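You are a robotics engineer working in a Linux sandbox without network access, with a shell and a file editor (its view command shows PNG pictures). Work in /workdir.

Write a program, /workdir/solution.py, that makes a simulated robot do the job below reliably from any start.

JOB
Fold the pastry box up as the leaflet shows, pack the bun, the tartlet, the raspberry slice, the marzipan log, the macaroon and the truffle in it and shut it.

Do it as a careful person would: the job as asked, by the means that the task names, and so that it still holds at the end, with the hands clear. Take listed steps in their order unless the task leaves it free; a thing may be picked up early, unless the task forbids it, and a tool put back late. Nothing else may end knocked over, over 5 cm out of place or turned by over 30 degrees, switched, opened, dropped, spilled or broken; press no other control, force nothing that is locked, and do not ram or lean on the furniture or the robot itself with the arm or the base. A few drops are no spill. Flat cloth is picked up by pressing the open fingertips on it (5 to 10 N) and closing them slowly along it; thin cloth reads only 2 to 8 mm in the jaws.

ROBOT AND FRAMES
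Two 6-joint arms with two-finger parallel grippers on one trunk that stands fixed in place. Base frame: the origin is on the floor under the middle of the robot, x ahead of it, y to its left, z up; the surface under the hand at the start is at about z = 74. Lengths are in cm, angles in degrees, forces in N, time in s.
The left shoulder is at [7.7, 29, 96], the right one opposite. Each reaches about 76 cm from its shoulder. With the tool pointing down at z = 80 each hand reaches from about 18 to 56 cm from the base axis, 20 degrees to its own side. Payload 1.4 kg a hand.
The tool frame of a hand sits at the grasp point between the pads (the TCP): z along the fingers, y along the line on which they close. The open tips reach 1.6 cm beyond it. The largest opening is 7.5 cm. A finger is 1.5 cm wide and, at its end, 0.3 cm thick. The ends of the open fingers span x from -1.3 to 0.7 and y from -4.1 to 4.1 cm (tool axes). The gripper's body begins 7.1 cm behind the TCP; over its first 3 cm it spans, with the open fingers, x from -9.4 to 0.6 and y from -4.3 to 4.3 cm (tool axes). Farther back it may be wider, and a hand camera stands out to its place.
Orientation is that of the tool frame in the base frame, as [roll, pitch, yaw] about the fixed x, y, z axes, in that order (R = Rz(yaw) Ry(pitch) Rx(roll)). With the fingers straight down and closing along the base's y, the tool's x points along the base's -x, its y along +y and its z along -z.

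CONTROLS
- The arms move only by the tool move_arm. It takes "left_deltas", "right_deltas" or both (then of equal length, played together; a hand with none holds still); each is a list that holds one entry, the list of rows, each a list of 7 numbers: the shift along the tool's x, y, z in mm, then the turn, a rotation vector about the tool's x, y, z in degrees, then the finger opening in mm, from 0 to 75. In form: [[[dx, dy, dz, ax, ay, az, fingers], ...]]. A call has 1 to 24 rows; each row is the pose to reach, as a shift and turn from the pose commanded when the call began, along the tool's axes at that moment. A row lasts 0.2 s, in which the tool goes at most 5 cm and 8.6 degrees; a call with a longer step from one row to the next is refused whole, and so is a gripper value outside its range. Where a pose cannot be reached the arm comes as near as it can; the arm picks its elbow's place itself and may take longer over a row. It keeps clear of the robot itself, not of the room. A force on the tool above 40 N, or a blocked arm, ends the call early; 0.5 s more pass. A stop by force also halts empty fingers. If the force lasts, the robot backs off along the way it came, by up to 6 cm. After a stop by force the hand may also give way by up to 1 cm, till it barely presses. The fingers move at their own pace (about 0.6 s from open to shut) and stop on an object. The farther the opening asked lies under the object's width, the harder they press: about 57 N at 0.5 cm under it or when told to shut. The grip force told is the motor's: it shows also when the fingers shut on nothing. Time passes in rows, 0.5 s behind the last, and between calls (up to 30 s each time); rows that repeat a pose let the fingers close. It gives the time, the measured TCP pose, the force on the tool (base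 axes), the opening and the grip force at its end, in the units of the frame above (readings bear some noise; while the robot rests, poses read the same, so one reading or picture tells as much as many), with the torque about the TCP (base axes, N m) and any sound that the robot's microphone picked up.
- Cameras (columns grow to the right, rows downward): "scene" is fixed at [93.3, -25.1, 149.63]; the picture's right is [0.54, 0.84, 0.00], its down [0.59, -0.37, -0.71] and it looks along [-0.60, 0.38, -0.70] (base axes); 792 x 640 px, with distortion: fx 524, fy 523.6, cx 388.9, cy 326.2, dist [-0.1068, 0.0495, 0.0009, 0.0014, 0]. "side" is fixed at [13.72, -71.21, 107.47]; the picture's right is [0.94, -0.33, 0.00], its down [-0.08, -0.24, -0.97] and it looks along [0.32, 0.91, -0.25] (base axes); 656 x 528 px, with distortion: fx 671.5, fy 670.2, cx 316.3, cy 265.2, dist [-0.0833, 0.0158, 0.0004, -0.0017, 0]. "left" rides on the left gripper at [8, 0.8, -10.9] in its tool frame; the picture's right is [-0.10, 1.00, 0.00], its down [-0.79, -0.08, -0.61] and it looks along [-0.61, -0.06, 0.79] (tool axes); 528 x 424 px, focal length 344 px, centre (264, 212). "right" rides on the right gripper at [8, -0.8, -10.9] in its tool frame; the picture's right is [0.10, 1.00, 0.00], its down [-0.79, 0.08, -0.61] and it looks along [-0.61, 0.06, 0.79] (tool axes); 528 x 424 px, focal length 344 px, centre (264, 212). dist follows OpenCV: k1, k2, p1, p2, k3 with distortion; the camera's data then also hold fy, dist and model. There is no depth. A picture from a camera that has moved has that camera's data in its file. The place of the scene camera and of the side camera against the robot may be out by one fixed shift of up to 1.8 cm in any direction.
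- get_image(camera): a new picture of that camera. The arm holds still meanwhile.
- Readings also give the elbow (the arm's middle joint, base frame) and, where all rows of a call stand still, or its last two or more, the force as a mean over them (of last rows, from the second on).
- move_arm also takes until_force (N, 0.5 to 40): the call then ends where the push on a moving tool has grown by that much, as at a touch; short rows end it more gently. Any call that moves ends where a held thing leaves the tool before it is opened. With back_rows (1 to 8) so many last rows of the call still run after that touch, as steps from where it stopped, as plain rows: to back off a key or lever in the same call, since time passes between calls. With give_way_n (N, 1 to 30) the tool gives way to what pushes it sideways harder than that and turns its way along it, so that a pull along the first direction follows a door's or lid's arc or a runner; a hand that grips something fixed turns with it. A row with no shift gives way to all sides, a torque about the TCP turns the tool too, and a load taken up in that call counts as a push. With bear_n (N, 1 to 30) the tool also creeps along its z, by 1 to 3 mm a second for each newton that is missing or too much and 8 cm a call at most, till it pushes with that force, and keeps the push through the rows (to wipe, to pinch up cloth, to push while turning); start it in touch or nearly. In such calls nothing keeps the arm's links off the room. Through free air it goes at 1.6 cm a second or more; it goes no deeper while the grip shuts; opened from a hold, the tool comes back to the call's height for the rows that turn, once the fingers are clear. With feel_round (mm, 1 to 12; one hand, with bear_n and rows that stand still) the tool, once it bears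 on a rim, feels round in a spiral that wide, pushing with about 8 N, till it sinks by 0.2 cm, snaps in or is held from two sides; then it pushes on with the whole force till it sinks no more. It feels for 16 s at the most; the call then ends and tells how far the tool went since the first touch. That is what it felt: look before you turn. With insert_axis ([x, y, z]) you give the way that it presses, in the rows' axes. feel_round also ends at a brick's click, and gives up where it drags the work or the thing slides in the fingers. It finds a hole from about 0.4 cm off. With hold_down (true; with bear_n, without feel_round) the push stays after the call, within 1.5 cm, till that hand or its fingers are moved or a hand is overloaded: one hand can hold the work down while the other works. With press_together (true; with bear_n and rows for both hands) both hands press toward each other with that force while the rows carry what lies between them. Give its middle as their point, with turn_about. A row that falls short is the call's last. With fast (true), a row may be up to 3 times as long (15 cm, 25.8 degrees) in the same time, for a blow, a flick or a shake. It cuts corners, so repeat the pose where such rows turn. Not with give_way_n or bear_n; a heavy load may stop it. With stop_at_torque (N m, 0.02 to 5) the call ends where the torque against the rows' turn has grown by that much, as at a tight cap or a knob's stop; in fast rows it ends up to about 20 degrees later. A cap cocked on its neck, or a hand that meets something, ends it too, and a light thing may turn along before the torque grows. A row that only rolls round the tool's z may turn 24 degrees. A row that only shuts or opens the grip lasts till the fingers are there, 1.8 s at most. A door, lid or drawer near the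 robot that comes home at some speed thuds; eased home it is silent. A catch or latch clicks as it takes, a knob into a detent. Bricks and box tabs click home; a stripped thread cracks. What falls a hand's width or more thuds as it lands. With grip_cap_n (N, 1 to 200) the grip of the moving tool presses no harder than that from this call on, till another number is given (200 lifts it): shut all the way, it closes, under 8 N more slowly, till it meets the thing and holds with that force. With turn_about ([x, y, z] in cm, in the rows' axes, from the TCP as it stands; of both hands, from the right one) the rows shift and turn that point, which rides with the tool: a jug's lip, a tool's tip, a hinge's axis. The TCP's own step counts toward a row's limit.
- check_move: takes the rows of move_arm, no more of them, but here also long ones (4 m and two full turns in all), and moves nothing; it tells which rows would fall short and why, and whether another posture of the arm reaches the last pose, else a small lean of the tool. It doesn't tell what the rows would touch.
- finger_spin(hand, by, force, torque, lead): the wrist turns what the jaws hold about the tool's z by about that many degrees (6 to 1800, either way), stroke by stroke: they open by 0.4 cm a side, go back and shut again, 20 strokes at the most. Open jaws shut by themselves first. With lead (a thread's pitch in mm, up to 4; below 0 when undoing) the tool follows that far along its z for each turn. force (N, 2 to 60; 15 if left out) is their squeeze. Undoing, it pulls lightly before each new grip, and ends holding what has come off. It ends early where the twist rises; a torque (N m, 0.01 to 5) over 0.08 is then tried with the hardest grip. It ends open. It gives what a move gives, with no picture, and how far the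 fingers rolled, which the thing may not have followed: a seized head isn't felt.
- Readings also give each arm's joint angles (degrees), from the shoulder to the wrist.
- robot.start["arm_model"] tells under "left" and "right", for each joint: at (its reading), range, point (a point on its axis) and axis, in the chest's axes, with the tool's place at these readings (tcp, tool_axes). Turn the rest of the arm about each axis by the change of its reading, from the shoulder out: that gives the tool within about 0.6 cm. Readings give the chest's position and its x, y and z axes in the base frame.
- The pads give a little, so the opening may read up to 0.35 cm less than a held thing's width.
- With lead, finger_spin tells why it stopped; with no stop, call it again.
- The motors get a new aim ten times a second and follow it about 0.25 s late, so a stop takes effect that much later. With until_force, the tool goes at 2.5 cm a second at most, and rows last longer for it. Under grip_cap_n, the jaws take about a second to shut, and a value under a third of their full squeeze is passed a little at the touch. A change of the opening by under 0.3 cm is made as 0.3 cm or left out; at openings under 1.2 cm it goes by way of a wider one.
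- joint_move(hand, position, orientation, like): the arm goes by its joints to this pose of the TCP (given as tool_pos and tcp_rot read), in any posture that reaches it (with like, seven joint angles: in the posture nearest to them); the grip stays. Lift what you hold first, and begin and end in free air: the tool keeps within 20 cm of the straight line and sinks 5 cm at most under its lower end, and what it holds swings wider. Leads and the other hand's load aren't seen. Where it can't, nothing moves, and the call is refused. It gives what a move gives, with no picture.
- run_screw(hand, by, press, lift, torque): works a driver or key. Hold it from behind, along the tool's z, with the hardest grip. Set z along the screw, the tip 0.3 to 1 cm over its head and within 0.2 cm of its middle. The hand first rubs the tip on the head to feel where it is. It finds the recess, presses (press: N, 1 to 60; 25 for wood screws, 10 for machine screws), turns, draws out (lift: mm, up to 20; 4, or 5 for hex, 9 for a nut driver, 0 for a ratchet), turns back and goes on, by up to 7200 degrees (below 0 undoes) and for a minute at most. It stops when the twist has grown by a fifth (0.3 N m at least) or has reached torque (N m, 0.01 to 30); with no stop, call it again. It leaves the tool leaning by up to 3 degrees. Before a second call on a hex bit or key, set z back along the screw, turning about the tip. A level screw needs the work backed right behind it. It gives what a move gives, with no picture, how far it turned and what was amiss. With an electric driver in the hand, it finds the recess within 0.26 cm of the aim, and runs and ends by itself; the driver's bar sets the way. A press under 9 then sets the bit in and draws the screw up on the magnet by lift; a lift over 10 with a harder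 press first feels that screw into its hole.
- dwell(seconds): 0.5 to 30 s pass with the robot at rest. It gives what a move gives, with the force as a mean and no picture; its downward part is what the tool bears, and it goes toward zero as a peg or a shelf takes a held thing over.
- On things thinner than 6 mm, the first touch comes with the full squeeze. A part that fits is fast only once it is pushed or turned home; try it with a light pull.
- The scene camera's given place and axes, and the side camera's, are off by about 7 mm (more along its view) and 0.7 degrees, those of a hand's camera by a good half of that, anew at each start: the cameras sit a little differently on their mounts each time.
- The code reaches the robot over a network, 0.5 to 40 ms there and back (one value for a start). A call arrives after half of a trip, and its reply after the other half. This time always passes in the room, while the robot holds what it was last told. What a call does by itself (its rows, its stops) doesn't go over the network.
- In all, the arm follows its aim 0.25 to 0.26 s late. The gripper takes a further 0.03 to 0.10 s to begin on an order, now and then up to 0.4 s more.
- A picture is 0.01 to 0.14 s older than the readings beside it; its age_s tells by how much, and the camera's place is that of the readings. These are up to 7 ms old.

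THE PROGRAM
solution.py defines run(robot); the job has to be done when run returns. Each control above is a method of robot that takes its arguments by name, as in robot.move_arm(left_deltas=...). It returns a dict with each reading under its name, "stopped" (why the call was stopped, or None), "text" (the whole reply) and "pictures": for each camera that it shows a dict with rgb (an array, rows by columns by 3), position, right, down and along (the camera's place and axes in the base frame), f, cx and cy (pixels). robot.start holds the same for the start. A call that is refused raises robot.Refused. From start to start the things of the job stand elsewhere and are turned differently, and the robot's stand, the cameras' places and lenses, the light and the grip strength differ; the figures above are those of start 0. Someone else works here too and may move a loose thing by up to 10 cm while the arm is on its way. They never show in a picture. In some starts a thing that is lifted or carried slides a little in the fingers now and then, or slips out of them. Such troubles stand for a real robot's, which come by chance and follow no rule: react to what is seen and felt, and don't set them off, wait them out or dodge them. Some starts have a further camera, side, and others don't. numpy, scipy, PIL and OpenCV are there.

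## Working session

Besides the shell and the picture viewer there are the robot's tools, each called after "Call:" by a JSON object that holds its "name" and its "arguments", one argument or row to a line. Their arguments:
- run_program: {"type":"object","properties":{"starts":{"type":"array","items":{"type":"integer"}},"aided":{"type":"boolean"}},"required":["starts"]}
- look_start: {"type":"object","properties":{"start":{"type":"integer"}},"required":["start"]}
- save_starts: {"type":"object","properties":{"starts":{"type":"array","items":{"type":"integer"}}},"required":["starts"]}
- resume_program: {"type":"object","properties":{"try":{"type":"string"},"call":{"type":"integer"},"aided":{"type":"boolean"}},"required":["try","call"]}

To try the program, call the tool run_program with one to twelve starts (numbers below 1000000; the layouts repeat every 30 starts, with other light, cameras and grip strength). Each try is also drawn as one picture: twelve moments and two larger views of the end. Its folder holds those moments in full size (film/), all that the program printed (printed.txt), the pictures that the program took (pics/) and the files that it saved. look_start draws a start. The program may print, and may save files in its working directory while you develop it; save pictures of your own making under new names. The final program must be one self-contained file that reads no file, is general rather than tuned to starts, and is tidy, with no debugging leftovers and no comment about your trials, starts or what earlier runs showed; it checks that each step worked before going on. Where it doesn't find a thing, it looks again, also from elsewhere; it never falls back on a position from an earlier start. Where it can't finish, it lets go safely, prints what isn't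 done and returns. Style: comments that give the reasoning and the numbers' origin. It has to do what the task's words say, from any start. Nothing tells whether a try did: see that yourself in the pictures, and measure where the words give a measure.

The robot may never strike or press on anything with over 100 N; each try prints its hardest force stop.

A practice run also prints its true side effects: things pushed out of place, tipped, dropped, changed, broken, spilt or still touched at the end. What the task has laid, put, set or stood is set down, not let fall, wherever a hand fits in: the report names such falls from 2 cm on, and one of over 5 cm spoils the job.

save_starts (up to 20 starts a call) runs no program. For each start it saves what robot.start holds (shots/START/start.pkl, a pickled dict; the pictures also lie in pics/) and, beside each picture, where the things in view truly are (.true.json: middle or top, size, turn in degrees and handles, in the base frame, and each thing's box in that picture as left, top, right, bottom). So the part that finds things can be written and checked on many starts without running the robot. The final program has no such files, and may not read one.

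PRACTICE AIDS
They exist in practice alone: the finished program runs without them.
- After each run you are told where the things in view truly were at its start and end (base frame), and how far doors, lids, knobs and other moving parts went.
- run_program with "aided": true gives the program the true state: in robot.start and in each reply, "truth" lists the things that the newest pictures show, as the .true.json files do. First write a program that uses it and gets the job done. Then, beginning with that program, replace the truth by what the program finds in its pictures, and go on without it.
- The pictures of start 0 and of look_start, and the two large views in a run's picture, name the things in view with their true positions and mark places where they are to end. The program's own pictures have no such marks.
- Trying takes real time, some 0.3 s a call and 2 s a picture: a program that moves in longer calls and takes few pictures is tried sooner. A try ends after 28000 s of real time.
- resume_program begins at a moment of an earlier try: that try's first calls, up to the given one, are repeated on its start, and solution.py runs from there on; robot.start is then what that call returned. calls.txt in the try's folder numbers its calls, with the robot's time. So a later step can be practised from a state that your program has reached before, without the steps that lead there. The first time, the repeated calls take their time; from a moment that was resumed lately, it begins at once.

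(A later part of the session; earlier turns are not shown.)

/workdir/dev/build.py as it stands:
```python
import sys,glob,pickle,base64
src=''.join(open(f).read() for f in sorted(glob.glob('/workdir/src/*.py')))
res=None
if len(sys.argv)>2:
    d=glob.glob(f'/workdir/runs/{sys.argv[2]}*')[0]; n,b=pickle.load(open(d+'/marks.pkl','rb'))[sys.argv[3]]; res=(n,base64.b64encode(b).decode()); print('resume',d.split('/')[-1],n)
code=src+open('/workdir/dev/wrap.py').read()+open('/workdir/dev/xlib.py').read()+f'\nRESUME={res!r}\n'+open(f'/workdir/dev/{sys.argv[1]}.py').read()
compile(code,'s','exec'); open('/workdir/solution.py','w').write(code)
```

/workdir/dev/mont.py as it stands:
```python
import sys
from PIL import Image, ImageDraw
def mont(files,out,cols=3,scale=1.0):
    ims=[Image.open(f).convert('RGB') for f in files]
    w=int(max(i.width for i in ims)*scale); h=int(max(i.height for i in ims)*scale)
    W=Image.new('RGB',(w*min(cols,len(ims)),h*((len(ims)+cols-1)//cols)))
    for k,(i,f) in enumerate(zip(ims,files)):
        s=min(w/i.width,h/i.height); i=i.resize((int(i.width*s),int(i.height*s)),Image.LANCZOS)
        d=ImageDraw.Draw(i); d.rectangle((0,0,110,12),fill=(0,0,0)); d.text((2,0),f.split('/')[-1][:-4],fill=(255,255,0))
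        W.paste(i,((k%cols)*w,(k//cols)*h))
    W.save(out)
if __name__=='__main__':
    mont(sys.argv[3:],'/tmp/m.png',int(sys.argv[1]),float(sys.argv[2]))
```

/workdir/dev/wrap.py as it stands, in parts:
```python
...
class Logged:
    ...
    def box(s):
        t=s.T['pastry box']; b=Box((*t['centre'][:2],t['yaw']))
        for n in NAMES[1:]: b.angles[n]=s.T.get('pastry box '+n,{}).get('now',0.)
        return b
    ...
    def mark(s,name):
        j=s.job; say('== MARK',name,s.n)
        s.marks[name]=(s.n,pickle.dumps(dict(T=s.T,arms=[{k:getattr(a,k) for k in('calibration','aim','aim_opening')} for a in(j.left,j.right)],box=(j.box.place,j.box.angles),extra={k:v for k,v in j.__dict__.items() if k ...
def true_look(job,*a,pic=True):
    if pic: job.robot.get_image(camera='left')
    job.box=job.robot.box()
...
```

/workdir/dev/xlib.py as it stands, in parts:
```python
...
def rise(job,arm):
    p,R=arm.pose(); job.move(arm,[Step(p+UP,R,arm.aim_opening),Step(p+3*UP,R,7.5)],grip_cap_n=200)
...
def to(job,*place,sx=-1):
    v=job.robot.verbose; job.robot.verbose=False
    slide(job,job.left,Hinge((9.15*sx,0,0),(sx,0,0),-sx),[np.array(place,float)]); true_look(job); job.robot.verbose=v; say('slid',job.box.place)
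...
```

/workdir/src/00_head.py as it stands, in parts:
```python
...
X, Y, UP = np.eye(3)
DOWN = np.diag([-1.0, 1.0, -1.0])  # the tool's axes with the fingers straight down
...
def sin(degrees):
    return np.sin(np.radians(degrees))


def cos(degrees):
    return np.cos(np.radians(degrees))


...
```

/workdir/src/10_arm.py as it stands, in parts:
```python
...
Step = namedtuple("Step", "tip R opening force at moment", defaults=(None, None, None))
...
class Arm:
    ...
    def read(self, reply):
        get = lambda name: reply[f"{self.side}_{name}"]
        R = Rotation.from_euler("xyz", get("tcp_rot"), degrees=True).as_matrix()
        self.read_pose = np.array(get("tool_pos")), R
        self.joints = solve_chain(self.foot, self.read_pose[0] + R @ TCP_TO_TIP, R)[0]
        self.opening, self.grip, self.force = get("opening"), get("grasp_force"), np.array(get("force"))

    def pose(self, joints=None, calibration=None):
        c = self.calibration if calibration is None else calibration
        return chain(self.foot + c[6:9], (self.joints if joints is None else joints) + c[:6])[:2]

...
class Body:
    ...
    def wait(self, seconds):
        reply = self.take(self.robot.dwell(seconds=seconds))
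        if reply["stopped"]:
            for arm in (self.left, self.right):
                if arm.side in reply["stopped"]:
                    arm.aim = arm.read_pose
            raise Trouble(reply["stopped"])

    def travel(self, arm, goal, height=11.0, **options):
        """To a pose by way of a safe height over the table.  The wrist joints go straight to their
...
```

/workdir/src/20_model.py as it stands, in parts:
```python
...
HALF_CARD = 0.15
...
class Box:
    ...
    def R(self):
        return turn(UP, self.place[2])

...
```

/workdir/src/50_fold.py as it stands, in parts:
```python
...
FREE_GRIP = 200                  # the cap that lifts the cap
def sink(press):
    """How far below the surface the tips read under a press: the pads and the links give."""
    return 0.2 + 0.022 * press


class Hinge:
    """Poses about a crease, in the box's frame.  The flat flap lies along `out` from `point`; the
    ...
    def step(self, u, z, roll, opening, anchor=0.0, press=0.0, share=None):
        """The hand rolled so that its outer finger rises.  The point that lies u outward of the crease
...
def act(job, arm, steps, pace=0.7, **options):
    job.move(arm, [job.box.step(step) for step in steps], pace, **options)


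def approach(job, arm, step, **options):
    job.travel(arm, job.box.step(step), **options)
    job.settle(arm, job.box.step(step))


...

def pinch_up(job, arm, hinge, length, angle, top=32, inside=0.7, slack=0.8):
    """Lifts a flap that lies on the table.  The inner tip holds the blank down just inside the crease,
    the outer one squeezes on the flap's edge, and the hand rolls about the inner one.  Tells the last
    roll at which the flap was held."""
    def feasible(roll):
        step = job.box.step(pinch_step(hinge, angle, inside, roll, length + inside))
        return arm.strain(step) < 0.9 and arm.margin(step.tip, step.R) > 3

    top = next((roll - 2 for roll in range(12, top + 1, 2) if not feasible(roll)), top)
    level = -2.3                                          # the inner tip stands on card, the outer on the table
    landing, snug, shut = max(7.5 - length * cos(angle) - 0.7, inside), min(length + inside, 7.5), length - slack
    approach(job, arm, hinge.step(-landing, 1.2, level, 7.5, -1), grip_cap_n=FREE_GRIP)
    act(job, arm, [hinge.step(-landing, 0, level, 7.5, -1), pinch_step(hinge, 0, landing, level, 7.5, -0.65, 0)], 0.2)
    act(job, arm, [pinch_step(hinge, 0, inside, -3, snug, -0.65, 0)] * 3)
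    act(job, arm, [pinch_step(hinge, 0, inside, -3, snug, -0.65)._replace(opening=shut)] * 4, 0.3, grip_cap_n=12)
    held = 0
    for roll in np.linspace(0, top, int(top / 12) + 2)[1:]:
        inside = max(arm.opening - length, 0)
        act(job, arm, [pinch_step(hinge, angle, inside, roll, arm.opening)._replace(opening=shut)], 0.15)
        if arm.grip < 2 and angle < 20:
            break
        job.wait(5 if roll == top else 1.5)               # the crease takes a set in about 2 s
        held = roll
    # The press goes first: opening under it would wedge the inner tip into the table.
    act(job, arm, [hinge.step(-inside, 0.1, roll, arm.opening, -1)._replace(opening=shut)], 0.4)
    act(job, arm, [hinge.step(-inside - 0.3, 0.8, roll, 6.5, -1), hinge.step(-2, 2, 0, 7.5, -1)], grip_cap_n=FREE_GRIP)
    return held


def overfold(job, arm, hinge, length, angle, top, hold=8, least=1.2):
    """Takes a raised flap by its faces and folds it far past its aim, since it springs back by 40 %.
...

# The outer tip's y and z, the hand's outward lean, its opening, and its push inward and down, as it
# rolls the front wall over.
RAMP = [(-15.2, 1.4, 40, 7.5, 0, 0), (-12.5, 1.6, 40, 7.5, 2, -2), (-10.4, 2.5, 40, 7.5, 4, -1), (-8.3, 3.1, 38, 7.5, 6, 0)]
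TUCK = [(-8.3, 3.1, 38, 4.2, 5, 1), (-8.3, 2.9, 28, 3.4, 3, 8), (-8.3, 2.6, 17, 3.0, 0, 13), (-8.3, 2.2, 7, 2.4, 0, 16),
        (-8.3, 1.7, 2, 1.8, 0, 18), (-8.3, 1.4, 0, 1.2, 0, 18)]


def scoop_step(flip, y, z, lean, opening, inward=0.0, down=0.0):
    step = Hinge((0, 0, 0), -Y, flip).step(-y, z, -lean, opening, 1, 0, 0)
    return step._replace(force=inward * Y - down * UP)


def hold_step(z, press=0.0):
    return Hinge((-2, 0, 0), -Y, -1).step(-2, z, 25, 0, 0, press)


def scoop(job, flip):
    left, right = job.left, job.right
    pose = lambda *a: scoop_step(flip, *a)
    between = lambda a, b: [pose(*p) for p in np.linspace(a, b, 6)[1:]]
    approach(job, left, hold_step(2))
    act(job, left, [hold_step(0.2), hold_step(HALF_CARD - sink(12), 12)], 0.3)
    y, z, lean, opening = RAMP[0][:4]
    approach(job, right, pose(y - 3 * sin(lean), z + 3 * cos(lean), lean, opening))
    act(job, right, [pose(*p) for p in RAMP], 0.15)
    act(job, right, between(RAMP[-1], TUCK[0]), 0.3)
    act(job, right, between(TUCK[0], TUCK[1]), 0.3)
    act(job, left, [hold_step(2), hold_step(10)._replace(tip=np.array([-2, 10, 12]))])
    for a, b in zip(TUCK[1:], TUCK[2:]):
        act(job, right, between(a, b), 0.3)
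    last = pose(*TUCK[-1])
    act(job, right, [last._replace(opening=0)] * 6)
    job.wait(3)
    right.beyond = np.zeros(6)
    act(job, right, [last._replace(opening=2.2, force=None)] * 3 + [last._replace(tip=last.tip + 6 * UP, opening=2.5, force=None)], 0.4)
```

```bash
cd /workdir && tail -n +5 runs/038*/out.txt; python dev/mont.py 2 0.8 $(ls runs/038*/pics/*.png | tail -2)
```

```text
249 r 0.3,-5.5,5.21 z0,38 o7.50 g0 f-4,-13,3 F=81 rFE=87 lS=78 lFE=87
250 r 0.3,-6.5,4.47 z0,38 o4.03 g4 f4,-1,-1 F=91 T=5 I=85 rFE=95 lFE=93
   NOTE 251 ['stopped in row 8 (right hand): the held thing left the tool; the commanded pose is now the measured one']
251 r 0.4,-7.0,4.34 z-0,31 o3.41 g4 f1,0,0 F=88 I=97 rFE=89 lS=80 lFE=90 @34.5,19.7,-9.0 t0
252 r 0.3,-7.0,3.54 z1,29 o3.35 g1 f-1,-4,6 F=90 T=10 I=103 rFE=90 lS=81
253 l -2.0,9.1,13.19 z-1,-30 o0.00 g44 f-2,-3,-1 I=104 rS=82
   NOTE 254 ['stopped in row 10 (right hand): the held thing left the tool; the commanded pose is now the measured one']
254 r 0.3,-6.9,3.60 z1,19 o2.98 g3 f1,1,0 T=13 I=111 rS=83 rFE=90 lS=83 @34.6,20.2,-9.0 t0
255 r 0.2,-7.4,3.00 z1,18 o2.94 g2 f-0,2,11 T=14 I=113
256 r 0.2,-7.4,2.43 z1,8 o2.45 g5 f-3,-6,17 T=26 I=117 rS=85 lS=85
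257 r 0.3,-7.6,0.60 z1,2 o1.86 g7 f0,1,12 T=41 I=124 rS=87 lS=87 @34.6,19.7,-9.0 t0
258 r 0.3,-7.6,-0.07 z1,0 o1.64 g58 f-2,-5,13 T=45 I=123 @34.6,19.4,-10.0 t0
259 r 0.3,-7.6,-0.06 z1,0 o1.58 g58 f-1,-5,14 T=47
260 r 0.3,-7.7,-0.08 z1,0 o1.43 g55 f-1,-5,14 T=49 I=122
261 r 0.3,-6.8,6.42 z0,-2 o2.48 g3 f-1,0,-1 T=37 I=121 @33.9,17.9,-10.0 t8
== MARK scooped 262
```

```bash
cd /workdir && python - <<'E'
s=open('src/50_fold.py').read()
a=s.index("RAMP = "); b=s.index("def scoop_step")
s=s[:a]+'''RAMP = [(-15.2, 1.4, 40, 7.5, 0, 0), (-12.5, 1.6, 40, 7.5, 2, -2), (-10.4, 2.5, 40, 7.5, 4, -1), (-8.3, 3.1, 38, 7.5, 6, 0)]
TUCK = [(-8.3, 3.1, 38, 4.2, 5, 1), (-8.3, 2.9, 28, 3.4, 3, 8), (-8.3, 2.7, 15, 3.0, 0, 11), (-8.3, 2.6, 3, 2.4, 0, 11)]


'''+s[b:]
a=s.index("    act(job, right, between(RAMP[-1], TUCK[0]), 0.3)")
s=s[:a]+'''    for a, b in zip(RAMP[-1:] + TUCK, TUCK):
        act(job, right, between(a, b), 0.3)
    squeeze = lambda z, down: pose(-8.3, z, 0, 1.4, 0, down)._replace(opening=0)
    act(job, right, [squeeze(2.6, 11)] * 6, grip_cap_n=14)
    for down in (16, 21, 26):
        act(job, right, [squeeze(2.0, down)] * 4, 0.2)
    act(job, right, [squeeze(1.0, 10)] * 6, grip_cap_n=FREE_GRIP)
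    act(job, right, [pose(-9, 1.5, 0, 2.4)] * 3)
    act(job, right, [pose(-9.5, 1.5, 0, 6)] * 3 + [pose(-9.5, 8, 0, 6)], 0.4)
    act(job, left, [hold_step(2), hold_step(10)._replace(tip=np.array([-2, 10, 12]))])
'''
s=s.replace("return Hinge((-2, 0, 0), -Y, -1).step(-2, z, 25, 0, 0, press)","return Hinge((-2, 0, 0), -Y, -1).step(-2.5, z, 28, 0, 0, press)")
open('src/50_fold.py','w').write(s)
E
python dev/build.py x3 034 rcal
```

```text
resume 034_start13 244
```

Call:
{"name": "resume_program", "arguments": {
  "try": "034_start13",
  "call": 244,
  "aided": true
}}

```text
start 13: the program ran to its end; ended at 630 s after 21 calls; force stops 0; side effects: none; picture: runs/039_start13/film.png
truly, at the start (base frame, cm): pastry box middle [45.7, 24.9, 74.1], turned -1.0 degrees; bun middle [53.2, -25.6, 75.8], turned 120.0 degrees; pastry box inside top [45.7, 25.0, 74.3], turned -1.0 degrees; tartlet middle [48.4, -17.3, 75.6], turned 120.0 degrees; raspberry slice middle [60.6, -21.3, 75.7], turned 120.0 degrees; marzipan log middle [55.7, -13.0, 75.9], turned 120.0 degrees; macaroon middle [67.9, -17.0, 75.9], turned 120.0 degrees; truffle middle [63.1, -8.7, 75.9], turned 120.0 degrees; pastry box left front ear middle [33.9, 14.4, 74.1], turned to -0.0 degrees (shut 90.0, open 0.0); pastry box inner wall middle [45.3, 8.9, 74.1], turned to -0.0 degrees (shut 90.0, open 0.0); pastry box wall top middle [45.3, 11.5, 74.1], turned to -0.0 degrees (shut 90.0, open 0.0); pastry box front wall middle [45.4, 14.3, 74.1], turned to -0.0 degrees (shut 90.0, open 0.0); pastry box left side middle [34.1, 25.2, 74.1], turned to 0.0 degrees (shut 90.0, open 0.0); pastry box right front ear middle [57.0, 13.8, 74.1], turned to -0.0 degrees (shut 90.0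, open 0.0); pastry box left back ear middle [34.4, 35.7, 74.1], turned to 0.0 degrees (shut 90.0, open 0.0); pastry box right side middle [57.2, 24.6, 74.1], turned to 0.0 degrees (shut 90.0, open 0.0)
truly, at the end (base frame, cm): pastry box middle [34.3, 18.9, 74.2], turned -10.0 degrees; bun middle [53.2, -25.6, 75.8], turned 120.0 degrees; pastry box inside top [34.4, 19.0, 74.3], turned -10.0 degrees; tartlet middle [48.4, -17.3, 75.6], turned 120.0 degrees; raspberry slice middle [60.6, -21.3, 75.7], turned 120.0 degrees; marzipan log middle [55.7, -13.0, 75.9], turned 120.0 degrees; macaroon middle [67.9, -17.0, 75.9], turned 120.0 degrees; truffle middle [63.1, -8.7, 75.9], turned 120.0 degrees; pastry box inner wall middle [32.7, 9.8, 79.6], turned to 76.7 degrees (shut 90.0, open 0.0); pastry box wall top middle [32.3, 7.8, 78.2], turned to 25.5 degrees (shut 90.0, open 0.0); pastry box front wall middle [32.6, 9.3, 76.0], turned to 51.3 degrees (shut 90.0, open 0.0); pastry box right front ear middle [39.3, 9.6, 76.9], turned to 81.5 degrees (shut 90.0, open 0.0); pastry box left front ear middle [26.2, 11.9, 77.0], turned to 81.6 degrees (shut 90.0, open 0.0); pastry box right side middle [43.6, 17.2, 76.5], turned to 82.6 degrees (shut 90.0, open 0.0); pastry box left back ear middle [29.0, 28.2, 77.0], turned to 80.9 degrees (shut 90.0, open 0.0); pastry box left side middle [24.9, 20.6, 76.5], turned to 79.9 degrees (shut 90.0, open 0.0)
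truly, parts that move: pastry box left front ear turns from 90 (shut) to 0 (open) degrees: -0 at the start, -0 to 94.4 on the way, 81.6 at the end; pastry box inner wall turns from 90 (shut) to 0 (open) degrees: -0 at the start, -0 to 122.9 on the way, 76.7 at the end; pastry box wall top turns from 90 (shut) to 0 (open) degrees: -0 at the start, -0 to 57 on the way, 25.5 at the end; pastry box front wall turns from 90 (shut) to 0 (open) degrees: -0 at the start, -0 to 91.3 on the way, 51.3 at the end; pastry box left side turns from 90 (shut) to 0 (open) degrees: 0 at the start, 0 to 87.6 on the way, 79.9 at the end; pastry box right front ear turns from 90 (shut) to 0 (open) degrees: -0 at the start, -0 to 94.3 on the way, 81.5 at the end; pastry box left back ear turns from 90 (shut) to 0 (open) degrees: 0 at the start, 0 to 81 on the way, 80.9 at the end; pastry box right side turns from 90 (shut) to 0 (open) degrees: 0 at the start, 0 to 82.6 on the way, 82.6 at the end
```

```bash
cd /workdir && tail -n +5 runs/039*/out.txt; python dev/mont.py 2 0.8 $(ls runs/039*/pics/*.png | tail -2)
```

```text
249 r -0.0,-14.3,6.10 z-0,40 o7.50 g0 f2,1,0
250 r 0.4,-5.3,5.45 z0,38 o7.50 g0 f3,-3,-1 F=87 I=77 rFE=91 lS=78 lFE=89
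251 r 0.4,-6.5,4.52 z1,39 o4.22 g1 f-4,-8,1 F=91 T=5 I=82 rFE=94 lFE=94
   NOTE 252 ['stopped in row 10 (right hand): the held thing left the tool; the commanded pose is now the measured one']
252 r 0.4,-7.1,4.56 z-0,30 o3.35 g0 f1,-0,0 F=87 T=8 I=91 rFE=89 lS=79 lFE=89 @34.6,20.0,-9.0 t0
253 r 0.4,-6.9,4.06 z1,29 o3.38 g2 f-1,-3,9 F=90 I=94 rFE=92 lFE=92
254 r 0.4,-7.1,3.46 z1,16 o3.01 g1 f-1,-4,10 T=14 I=106 rFE=91 lS=82 lFE=91
255 r 0.4,-7.1,3.29 z0,5 o2.51 g15 f-2,-5,12 F=90 T=20 I=113 rFE=90 lS=84 lFE=90
256 r 0.5,-7.2,3.22 z1,3 o2.36 g9 f-1,-4,12 I=118 lS=85
257 r 0.5,-7.4,2.74 z1,2 o2.05 g9 f-1,-2,18 T=27 I=120 lS=86
258 r 0.5,-7.7,-0.06 z2,-0 o1.61 g10 f-1,-1,17 F=90 T=46 I=123 lS=87 @34.6,19.6,-9.0 t0
259 r 0.5,-7.7,-0.16 z2,-0 o1.61 g10 f-1,-1,19
260 r 0.5,-7.9,0.18 z1,-1 o0.84 g58 f-2,-5,8 T=57
261 r 0.4,-7.1,0.60 z0,-0 o2.39 g1 f2,4,-1 F=90 T=40 I=119 @34.3,18.8,-10.0 t0
262 r 0.3,-6.0,7.91 z1,-0 o5.98 g0 f-4,-9,-1 F=51 T=26 I=77 rFE=82 lS=80 lFE=82
263 l -2.3,9.7,13.13 z0,-34 o0.00 g45 f1,-1,-2 rS=83
== MARK scooped 264
```

```bash
cd /workdir
python - <<'E'
s=open('src/50_fold.py').read()
s=s.replace("def pinch_up(job, arm, hinge, length, angle, top=32, inside=0.7, slack=0.8):","def pinch_up(job, arm, hinge, length, angle, top=32, inside=0.7, slack=0.8, squeeze=12):")
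s=s.replace("._replace(opening=shut)], 0.15)\n","._replace(opening=shut)], 0.15, grip_cap_n=squeeze)\n")
open('src/50_fold.py','w').write(s)
E
cat > dev/x3.py <<'E'
def hk(job): return job.box.angles['wall top']+job.box.angles['inner wall']
def main(job):
    L=job.left; r=job.robot; true_look(job)
    h=Hinge((-2,-12.96,0),(0,-1,0),-1)
    for k in range(4):
        a=hk(job)
        if a>38: break
        try: pinch_up(job,L,h,5.37,a,top=46,inside=1.3,slack=-.3 if a<15 else .4,squeeze=7)
        except Trouble: rise(job,L)
        true_look(job,pic=False); r.mark(f'hook {k}')
    overfold(job,L,h,5.37,hk(job),118,least=2.2); true_look(job)
    r.mark('hook')
E
python dev/build.py x3 029 ears
```

```text
resume 029_start13 161
```

Call:
{"name": "resume_program", "arguments": {
  "try": "029_start13",
  "call": 161,
  "aided": true
}}

```text
start 13: the program ran to its end; ended at 547 s after 60 calls; force stops 0; side effects: none; picture: runs/040_start13/film.png
truly, at the start (base frame, cm): pastry box middle [45.7, 24.9, 74.1], turned -1.0 degrees; bun middle [53.2, -25.6, 75.8], turned 120.0 degrees; pastry box inside top [45.7, 25.0, 74.3], turned -1.0 degrees; tartlet middle [48.4, -17.3, 75.6], turned 120.0 degrees; raspberry slice middle [60.6, -21.3, 75.7], turned 120.0 degrees; marzipan log middle [55.7, -13.0, 75.9], turned 120.0 degrees; macaroon middle [67.9, -17.0, 75.9], turned 120.0 degrees; truffle middle [63.1, -8.7, 75.9], turned 120.0 degrees; pastry box left front ear middle [33.9, 14.4, 74.1], turned to -0.0 degrees (shut 90.0, open 0.0); pastry box inner wall middle [45.3, 8.9, 74.1], turned to -0.0 degrees (shut 90.0, open 0.0); pastry box wall top middle [45.3, 11.5, 74.1], turned to -0.0 degrees (shut 90.0, open 0.0);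 pastry box front wall middle [45.4, 14.3, 74.1], turned to -0.0 degrees (shut 90.0, open 0.0); pastry box left side middle [34.1, 25.2, 74.1], turned to 0.0 degrees (shut 90.0, open 0.0); pastry box right front ear middle [57.0, 13.8, 74.1], turned to -0.0 degrees (shut 90.0, open 0.0); pastry box left back ear middle [34.4, 35.7, 74.1], turned to 0.0 degrees (shut 90.0, open 0.0); pastry box right side middle [57.2, 24.6, 74.1], turned to 0.0 degrees (shut 90.0, open 0.0)
truly, at the end (base frame, cm): pastry box middle [41.9, 30.1, 74.1], turned 0.0 degrees; bun middle [53.2, -25.6, 75.8], turned 120.0 degrees; pastry box inside top [41.9, 30.3, 74.3], turned 0.0 degrees; tartlet middle [48.4, -17.3, 75.6], turned 120.0 degrees; raspberry slice middle [60.6, -21.3, 75.7], turned 120.0 degrees; marzipan log middle [55.7, -13.0, 75.9], turned 120.0 degrees; macaroon middle [67.9, -17.0, 75.9], turned 120.0 degrees; truffle middle [63.1, -8.7, 75.9], turned 120.0 degrees; pastry box inner wall middle [41.9, 15.8, 77.0], turned to 1.1 degrees (shut 90.0, open 0.0); pastry box wall top middle [41.9, 17.0, 74.6], turned to 62.0 degrees (shut 90.0, open 0.0); pastry box left front ear middle [35.1, 21.9, 77.0], turned to 80.6 degrees (shut 90.0, open 0.0); pastry box front wall middle [41.9, 19.5, 74.2], turned to 1.2 degrees (shut 90.0, open 0.0); pastry box right front ear middle [48.6, 21.5, 76.9], turned to 74.3 degrees (shut 90.0, open 0.0); pastry box left side middle [32.3, 30.2, 76.5], turned to 79.6 degrees (shut 90.0, open 0.0); pastry box right side middle [51.4, 30.1, 76.5], turned to 82.6 degrees (shut 90.0, open 0.0); pastry box left back ear middle [35.0, 38.4, 77.0], turned to 81.2 degrees (shut 90.0, open 0.0)
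truly, parts that move: pastry box left front ear turns from 90 (shut) to 0 (open) degrees: -0 at the start, -0 to 81.5 on the way, 80.6 at the end; pastry box inner wall turns from 90 (shut) to 0 (open) degrees: -0 at the start, -1.2 to 14.1 on the way, 1.1 at the end; pastry box wall top turns from 90 (shut) to 0 (open) degrees: -0 at the start, -0 to 106.9 on the way, 62 at the end; pastry box front wall turns from 90 (shut) to 0 (open) degrees: -0 at the start, -0.2 to 2.3 on the way, 1.2 at the end; pastry box left side turns from 90 (shut) to 0 (open) degrees: 0 at the start, 0 to 79.8 on the way, 79.6 at the end; pastry box right front ear turns from 90 (shut) to 0 (open) degrees: -0 at the start, -0 to 75.3 on the way, 74.3 at the end; pastry box left back ear turns from 90 (shut) to 0 (open) degrees: 0 at the start, 0 to 82 on the way, 81.2 at the end; pastry box right side turns from 90 (shut) to 0 (open) degrees: 0 at the start, 0 to 83 on the way, 82.6 at the end
```

```bash
cd /workdir && cat runs/040*/out.txt
```

```text
163 l -2.0,-15.4,0.95 z-0,1 o7.50 g0 f-3,1,2 rS=83 rFE=75 rBE=73 lS=80 lFE=82 lBE=82 @41.9,29.1,1.0 t0
164 l -2.1,-15.6,-0.68 z0,2 o7.50 g0 f1,-0,23
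165 l -2.1,-15.2,-0.69 z-0,2 o6.76 g5 f-3,2,23
166 l -2.1,-14.8,-0.72 z-0,3 o6.60 g13 f-1,-3,22
167 l -2.1,-14.6,0.03 z0,-11 o6.48 g5 f-0,-6,22 T=10 I=9
168 l -2.1,-14.6,0.03 z0,-11 o6.48 g5 f-0,-6,22
169 l -2.1,-14.4,0.67 z0,-22 o6.32 g4 f0,-3,20 T=20 I=14
170 l -2.1,-14.4,0.67 z0,-22 o6.32 g3 f1,-3,20
171 l -2.1,-14.1,1.26 z0,-34 o6.08 g4 f-1,0,17 T=33
172 l -2.1,-14.1,1.26 z0,-34 o6.08 g4 f-0,0,18
173 l -2.1,-14.0,1.52 z-0,-44 o5.55 g0 f0,2,18 T=14 I=-1
174 l -2.1,-14.3,2.30 z-0,-46 o5.64 g0 f-1,-0,3
175 l -2.2,-14.8,1.92 z-0,-1 o7.47 g0 f-6,4,2
== MARK hook 0 175
176 l -2.0,-15.4,1.00 z-0,2 o7.47 g0 f-2,2,2
177 l -2.1,-15.3,-0.69 z0,1 o7.47 g0 f-3,1,22
178 l -2.1,-15.1,-0.67 z-0,2 o6.76 g4 f-0,0,22
179 l -2.1,-14.7,-0.73 z-0,3 o6.60 g14 f-0,-5,23
180 l -2.0,-14.8,0.03 z0,-11 o5.80 g6 f1,-5,23 T=25 I=6
181 l -2.0,-14.8,0.04 z0,-11 o5.80 g6 f1,-5,21
182 l -2.0,-14.7,0.63 z0,-22 o5.70 g0 f-0,-0,18 T=34 I=10
183 l -2.0,-15.1,1.14 z-0,-24 o5.70 g0 f5,-1,-0 T=15 I=1
184 l -2.2,-14.8,1.81 z0,-1 o7.50 g0 f-4,2,0
== MARK hook 1 184
185 l -2.2,-15.3,1.01 z0,1 o7.50 g0 f-6,3,2
186 l -2.3,-15.1,0.70 z-0,2 o7.50 g0 f-5,2,1
187 l -2.1,-15.4,-0.69 z0,2 o7.50 g0 f-1,0,23
188 l -2.1,-15.0,-0.68 z-0,2 o6.76 g3 f-3,2,23
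189 l -2.1,-14.6,-0.73 z-0,2 o6.57 g12 f-2,-3,22
190 l -2.0,-14.7,0.06 z0,-11 o5.92 g6 f1,-2,20 T=27 I=7
191 l -2.0,-14.7,0.06 z0,-11 o5.92 g6 f2,-3,20
192 l -2.0,-15.0,0.57 z-0,-22 o5.24 g6 f1,-0,17 T=34 I=11
193 l -2.0,-15.0,0.57 z-0,-22 o5.24 g5 f0,-0,17
194 l -2.2,-15.0,0.91 z0,-33 o4.87 g4 f2,2,19 T=41 I=12 @41.9,29.5,1.0 t0
195 l -2.2,-15.0,0.90 z0,-33 o4.87 g4 f1,1,18
196 l -2.1,-14.6,1.23 z-0,-44 o4.80 g1 f0,0,18 T=53 rFE=74
197 l -2.1,-15.1,1.97 z-0,-46 o4.80 g0 f-1,0,3 F=1 T=36 I=3 lFE=81 lBE=81
198 l -2.2,-15.2,1.73 z-0,-1 o7.47 g0 f-7,4,1 F=-0 T=23 I=0 @41.8,29.8,1.0 t0
== MARK hook 2 198
199 l -2.1,-15.0,1.01 z-0,1 o7.47 g0 f1,1,2
200 l -2.1,-15.0,0.86 z-0,2 o7.47 g0 f1,-1,1
201 l -2.3,-15.0,-0.68 z-0,2 o7.47 g0 f-2,1,23
202 l -2.3,-14.7,-0.68 z-0,2 o6.76 g4 f-3,4,24 @41.8,29.5,1.0 t0
203 l -2.2,-14.5,-0.71 z-1,3 o6.23 g10 f1,-4,22
204 l -2.2,-14.8,0.09 z-0,-11 o5.49 g5 f1,0,17 T=37 I=5
205 l -2.2,-14.8,0.10 z-0,-11 o5.46 g6 f1,-0,18
206 l -2.2,-14.7,0.48 z-0,-22 o5.05 g1 f1,0,18 T=46 I=8
207 l -2.2,-14.7,0.49 z-0,-22 o5.05 g0 f1,1,18
208 l -2.2,-14.4,0.91 z-0,-33 o4.99 g0 f-1,1,18 T=55 I=10
209 l -2.2,-14.4,0.91 z-0,-33 o4.99 g0 f-0,1,19
210 l -2.2,-14.0,1.30 z-0,-44 o4.96 g0 f-1,0,18 T=64
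211 l -2.2,-14.1,1.29 z-0,-44 o4.96 g0 f-1,1,19
212 l -2.1,-15.1,1.94 z0,-47 o5.02 g0 f4,2,0 T=36 I=1 @41.8,30.1,1.0 t0
213 l -1.9,-15.2,1.75 z-0,-1 o7.50 g0 f-4,2,-0 @41.7,30.3,0.0 t0
== MARK hook 3 213
214 l -2.3,-16.9,4.85 z-0,24 o4.31 g0 f-5,5,1
215 l -2.1,-16.7,4.47 z-0,25 o4.31 g0 f-2,3,2
216 l -2.2,-14.4,0.71 z-0,24 o4.31 g0 f4,-3,-0
217 l -2.4,-14.0,1.50 z-0,26 o0.22 g58 f-0,2,-2 F=2 T=53 I=8 @41.8,30.6,0.0 t0
218 l -2.3,-12.3,1.15 z0,-27 o0.19 g58 f1,-3,4 F=0 T=106 I=10 @42.0,30.4,-1.0 t0
219 l -2.3,-12.3,1.16 z0,-27 o0.19 g58 f0,-1,4 T=107 I=10
220 l -2.3,-13.4,7.47 z-0,-0 o4.00 g0 f7,-3,-1 F=1 T=62 I=1 @41.9,30.1,0.0 t0
== MARK hook 221
```

```bash
cd /workdir && python - <<'E'
s=open('src/50_fold.py').read()
s=s[:s.index("# The outer tip's y and z")]
s+='''def way(angle):
    """The direction of a front panel that is folded this far from flat."""
    return np.array([0, -cos(angle), sin(angle)])


def scoop_step(flip, y, z, lean, opening, inward=0.0, down=0.0):
    step = Hinge((0, 0, 0), -Y, flip).step(-y, z, -lean, opening, 1, 0, 0)
    return step._replace(force=inward * Y - down * UP)


def tuck(top, inner, z, inward, down):
    """The outer tip at height z on the upright front wall, the inner one 2.9 cm along the inner wall."""
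    _, y, height = 0.68 * way(90 + top) + 2.9 * way(90 + top + inner) + HALF_CARD * way(top + inner) + [0, 0.15, 4.81 - z]
    return -8.3, z, np.degrees(np.arctan2(height, y)), np.hypot(height, y), inward, down


def hold_step(z, press=0.0):
    return Hinge((-2, 0, 0), -Y, -1).step(-2.5, z, 28, 0, 0, press)


def scoop(job, flip):
    left, right = job.left, job.right
    pose = lambda *a: scoop_step(flip, *a)
    between = lambda a, b: [pose(*p) for p in np.linspace(a, b, 6)[1:]]
    top = job.box.angles["wall top"]
    approach(job, left, hold_step(2))
    act(job, left, [hold_step(0.2), hold_step(HALF_CARD - sink(12), 12)], 0.3)
    if job.box.angles["front wall"] < 20:
        root = lambda front: -8.15 * Y + 4.81 * way(front) + 1.1 * way(front + top) + HALF_CARD * way(front + top - 90)
        y, z = root(0)[1:]
        approach(job, right, pose(y - 3.5, z + 3, 40, 7.5))
        act(job, right, [pose(y - 1, z, 40, 7.5), pose(y, z, 40, 7.5, 5)], 0.2)
        act(job, right, [pose(*root(front)[1:], 40, 7.5, 5, -4 * cos(front)) for front in np.linspace(0, 60, 13)], 0.2)
        job.wait(3)
        act(job, right, [pose(-15.2, 3, 40, 7.5)], 0.3)
    landing = tuck(top - 12, 0, 3.4, 6, 0)
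    ramp = [(-15.2, 1.4, 40, 7.5, 0, 0), (-12.5, 1.6, 40, 7.5, 2, -2), (-10.4, 2.7, 46, 7.5, 4, -1), (*landing[:3], 7.5, 6, 0)]
    act(job, right, [pose(*p) for p in ramp], 0.15)
    path = [ramp[-1], landing, tuck(90, 0, 3.0, 4, 4), tuck(90, 30, 2.5, 2, 9), tuck(90, 60, 2.1, 0, 9), tuck(90, 80, 1.9, 0, 7)]
    for a, b in zip(path, path[1:]):
        act(job, right, between(a, b), 0.3)
    squeeze = lambda z, down: pose(-8.3, z, 0, 1.0, 0, down)._replace(opening=0)
    act(job, right, [squeeze(1.9, 7)] * 6)
    act(job, right, [squeeze(1.9, 15)] * 4, 0.2)
    act(job, right, [pose(-9, 1.9, 0, 2.4)] * 3)
    act(job, right, [pose(-9.5, 1.9, 0, 6)] * 3 + [pose(-9.5, 8, 0, 6)], 0.4)
    act(job, left, [hold_step(2), hold_step(10)._replace(tip=np.array([-2, 10, 12]))])
'''
open('src/50_fold.py','w').write(s)
E
cat > dev/x3.py <<'E'
def main(job):
    L=job.left; R=job.right; r=job.robot; true_look(job); r.verbose=False
    to(job,34,19,-10); job.travel(L,Step(np.array([30,48,96.]),DOWN,7.5))
    R.calibration=np.array([0.46,0.23,0.22,3.42,-2.92,1.27,1.27,0.61,0.2,-0.35,-0.27,-0.07,0.,0.04,0.05]); r.verbose=True
    job.travel(R,Step(np.array([30,-12,96.]),DOWN,7.5)); r.mark('rcal')
    scoop(job,-1); r.get_image(camera='right'); r.mark('scooped')
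    r.get_image(camera='scene')
E
python dev/build.py x3 040 hook
```

```text
resume 040_start13 221
```

Call:
{"name": "resume_program", "arguments": {
  "try": "040_start13",
  "call": 221,
  "aided": true
}}

```text
start 13: the program ran to its end; ended at 613 s after 31 calls; force stops 0; side effects: none; picture: runs/041_start13/film.png
truly, at the start (base frame, cm): pastry box middle [45.7, 24.9, 74.1], turned -1.0 degrees; bun middle [53.2, -25.6, 75.8], turned 120.0 degrees; pastry box inside top [45.7, 25.0, 74.3], turned -1.0 degrees; tartlet middle [48.4, -17.3, 75.6], turned 120.0 degrees; raspberry slice middle [60.6, -21.3, 75.7], turned 120.0 degrees; marzipan log middle [55.7, -13.0, 75.9], turned 120.0 degrees; macaroon middle [67.9, -17.0, 75.9], turned 120.0 degrees; truffle middle [63.1, -8.7, 75.9], turned 120.0 degrees; pastry box left front ear middle [33.9, 14.4, 74.1], turned to -0.0 degrees (shut 90.0, open 0.0); pastry box inner wall middle [45.3, 8.9, 74.1], turned to -0.0 degrees (shut 90.0, open 0.0); pastry box wall top middle [45.3, 11.5, 74.1], turned to -0.0 degrees (shut 90.0, open 0.0); pastry box front wall middle [45.4, 14.3, 74.1], turned to -0.0 degrees (shut 90.0, open 0.0); pastry box left side middle [34.1, 25.2, 74.1], turned to 0.0 degrees (shut 90.0, open 0.0); pastry box right front ear middle [57.0, 13.8, 74.1], turned to -0.0 degrees (shut 90.0, open 0.0); pastry box left back ear middle [34.4, 35.7, 74.1], turned to 0.0 degrees (shut 90.0, open 0.0); pastry box right side middle [57.2, 24.6, 74.1], turned to 0.0 degrees (shut 90.0, open 0.0)
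truly, at the end (base frame, cm): pastry box middle [34.2, 19.3, 74.1], turned -10.0 degrees; bun middle [53.2, -25.6, 75.8], turned 120.0 degrees; pastry box inside top [34.2, 19.5, 74.3], turned -10.0 degrees; tartlet middle [48.4, -17.3, 75.6], turned 120.0 degrees; raspberry slice middle [60.6, -21.3, 75.7], turned 120.0 degrees; marzipan log middle [55.7, -13.0, 75.9], turned 120.0 degrees; macaroon middle [67.9, -17.0, 75.9], turned 120.0 degrees; truffle middle [63.1, -8.7, 75.9], turned 120.0 degrees; pastry box right front ear middle [39.3, 9.7, 76.9], turned to 75.3 degrees (shut 90.0, open 0.0); pastry box left front ear middle [26.1, 12.3, 77.0], turned to 80.6 degrees (shut 90.0, open 0.0); pastry box front wall middle [32.3, 8.9, 74.1], turned to -0.0 degrees (shut 90.0, open 0.0); pastry box inner wall middle [31.6, 4.5, 76.4], turned to -1.5 degrees (shut 90.0, open 0.0); pastry box wall top middle [31.9, 6.3, 74.4], turned to 49.3 degrees (shut 90.0, open 0.0); pastry box left back ear middle [28.7, 28.6, 77.0], turned to 81.1 degrees (shut 90.0, open 0.0); pastry box back wall middle [36.0, 29.7, 74.2], turned to 0.1 degrees (shut 90.0, open 0.0); pastry box right side middle [43.5, 17.7, 76.5], turned to 81.9 degrees (shut 90.0, open 0.0)
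truly, parts that move: pastry box left front ear turns from 90 (shut) to 0 (open) degrees: -0 at the start, -0 to 81.5 on the way, 80.6 at the end; pastry box inner wall turns from 90 (shut) to 0 (open) degrees: -0 at the start, -1.5 to 14.1 on the way, -1.5 at the end; pastry box wall top turns from 90 (shut) to 0 (open) degrees: -0 at the start, -0 to 106.9 on the way, 49.3 at the end; pastry box front wall turns from 90 (shut) to 0 (open) degrees: -0 at the start, -0.2 to 2.3 on the way, -0 at the end; pastry box left side turns from 90 (shut) to 0 (open) degrees: 0 at the start, 0 to 89.8 on the way, 79.9 at the end; pastry box right front ear turns from 90 (shut) to 0 (open) degrees: -0 at the start, -0 to 83.7 on the way, 75.3 at the end; pastry box left back ear turns from 90 (shut) to 0 (open) degrees: 0 at the start, 0 to 82 on the way, 81.1 at the end; pastry box right side turns from 90 (shut) to 0 (open) degrees: 0 at the start, 0 to 83 on the way, 81.9 at the end
```

```bash
cd /workdir && cat runs/041*/out.txt; python dev/mont.py 2 0.8 $(ls runs/041*/pics/*.png | tail -2)
```

```text
slid [ 34.1  19.3 -10. ]
230 r 1.4,-31.9,21.67 z0,-0 o7.50 g0 f-4,-4,-3 T=62 I=1 rS=83 rFE=74 rBE=73 lS=80 lFE=81 lBE=81 @34.1,19.3,-10.0 t0
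== MARK rcal 230
231 l -2.0,2.6,1.57 z0,-28 o0.00 g44 f-0,1,2
232 l -2.3,2.4,1.69 z-0,-28 o0.00 g44 f-1,-2,1
233 l -2.0,2.7,-0.34 z0,-28 o0.00 g44 f-3,-0,14
234 r 0.4,-14.2,6.24 z1,40 o7.50 g0 f2,-0,2
235 r 0.1,-14.3,6.11 z-0,40 o7.50 g0 f-3,-2,1
236 r 0.3,-10.4,3.84 z0,41 o7.50 g0 f-2,-7,1 T=80
237 r 0.7,-4.3,11.14 z1,48 o7.50 g0 f-2,-3,-0 I=0
238 r 0.7,-4.3,11.16 z1,48 o7.50 g0 f-1,-2,0
239 r 0.1,-12.0,5.18 z-0,40 o7.50 g0 f2,2,-1 T=45 I=-1
240 r 0.6,-4.1,8.95 z1,59 o7.50 g0 f-0,1,2
241 r 0.4,-4.8,7.73 z1,59 o4.77 g0 f1,2,-1 T=49
242 r 0.1,-5.6,3.65 z1,29 o4.15 g0 f-4,-7,2
243 r -0.2,-7.6,0.71 z0,14 o3.56 g0 f-2,-4,2
244 r -0.2,-8.2,0.33 z-0,4 o2.42 g0 f-3,-5,4
245 r -0.1,-8.4,0.31 z-0,1 o1.64 g0 f-2,-4,3 rFE=75
246 r -0.1,-8.6,0.29 z0,-2 o0.00 g48 f-3,-5,3 rFE=84
247 r -0.1,-8.7,0.11 z0,-2 o0.00 g48 f0,1,10
248 r -0.2,-8.5,1.15 z-1,-2 o2.39 g0 f1,2,-2 rFE=75
249 r 0.0,-6.4,7.99 z0,0 o6.01 g0 f-3,-7,-1
250 l -2.3,9.8,11.23 z-0,-29 o0.00 g44 f-3,-3,-1
== MARK scooped 251
```

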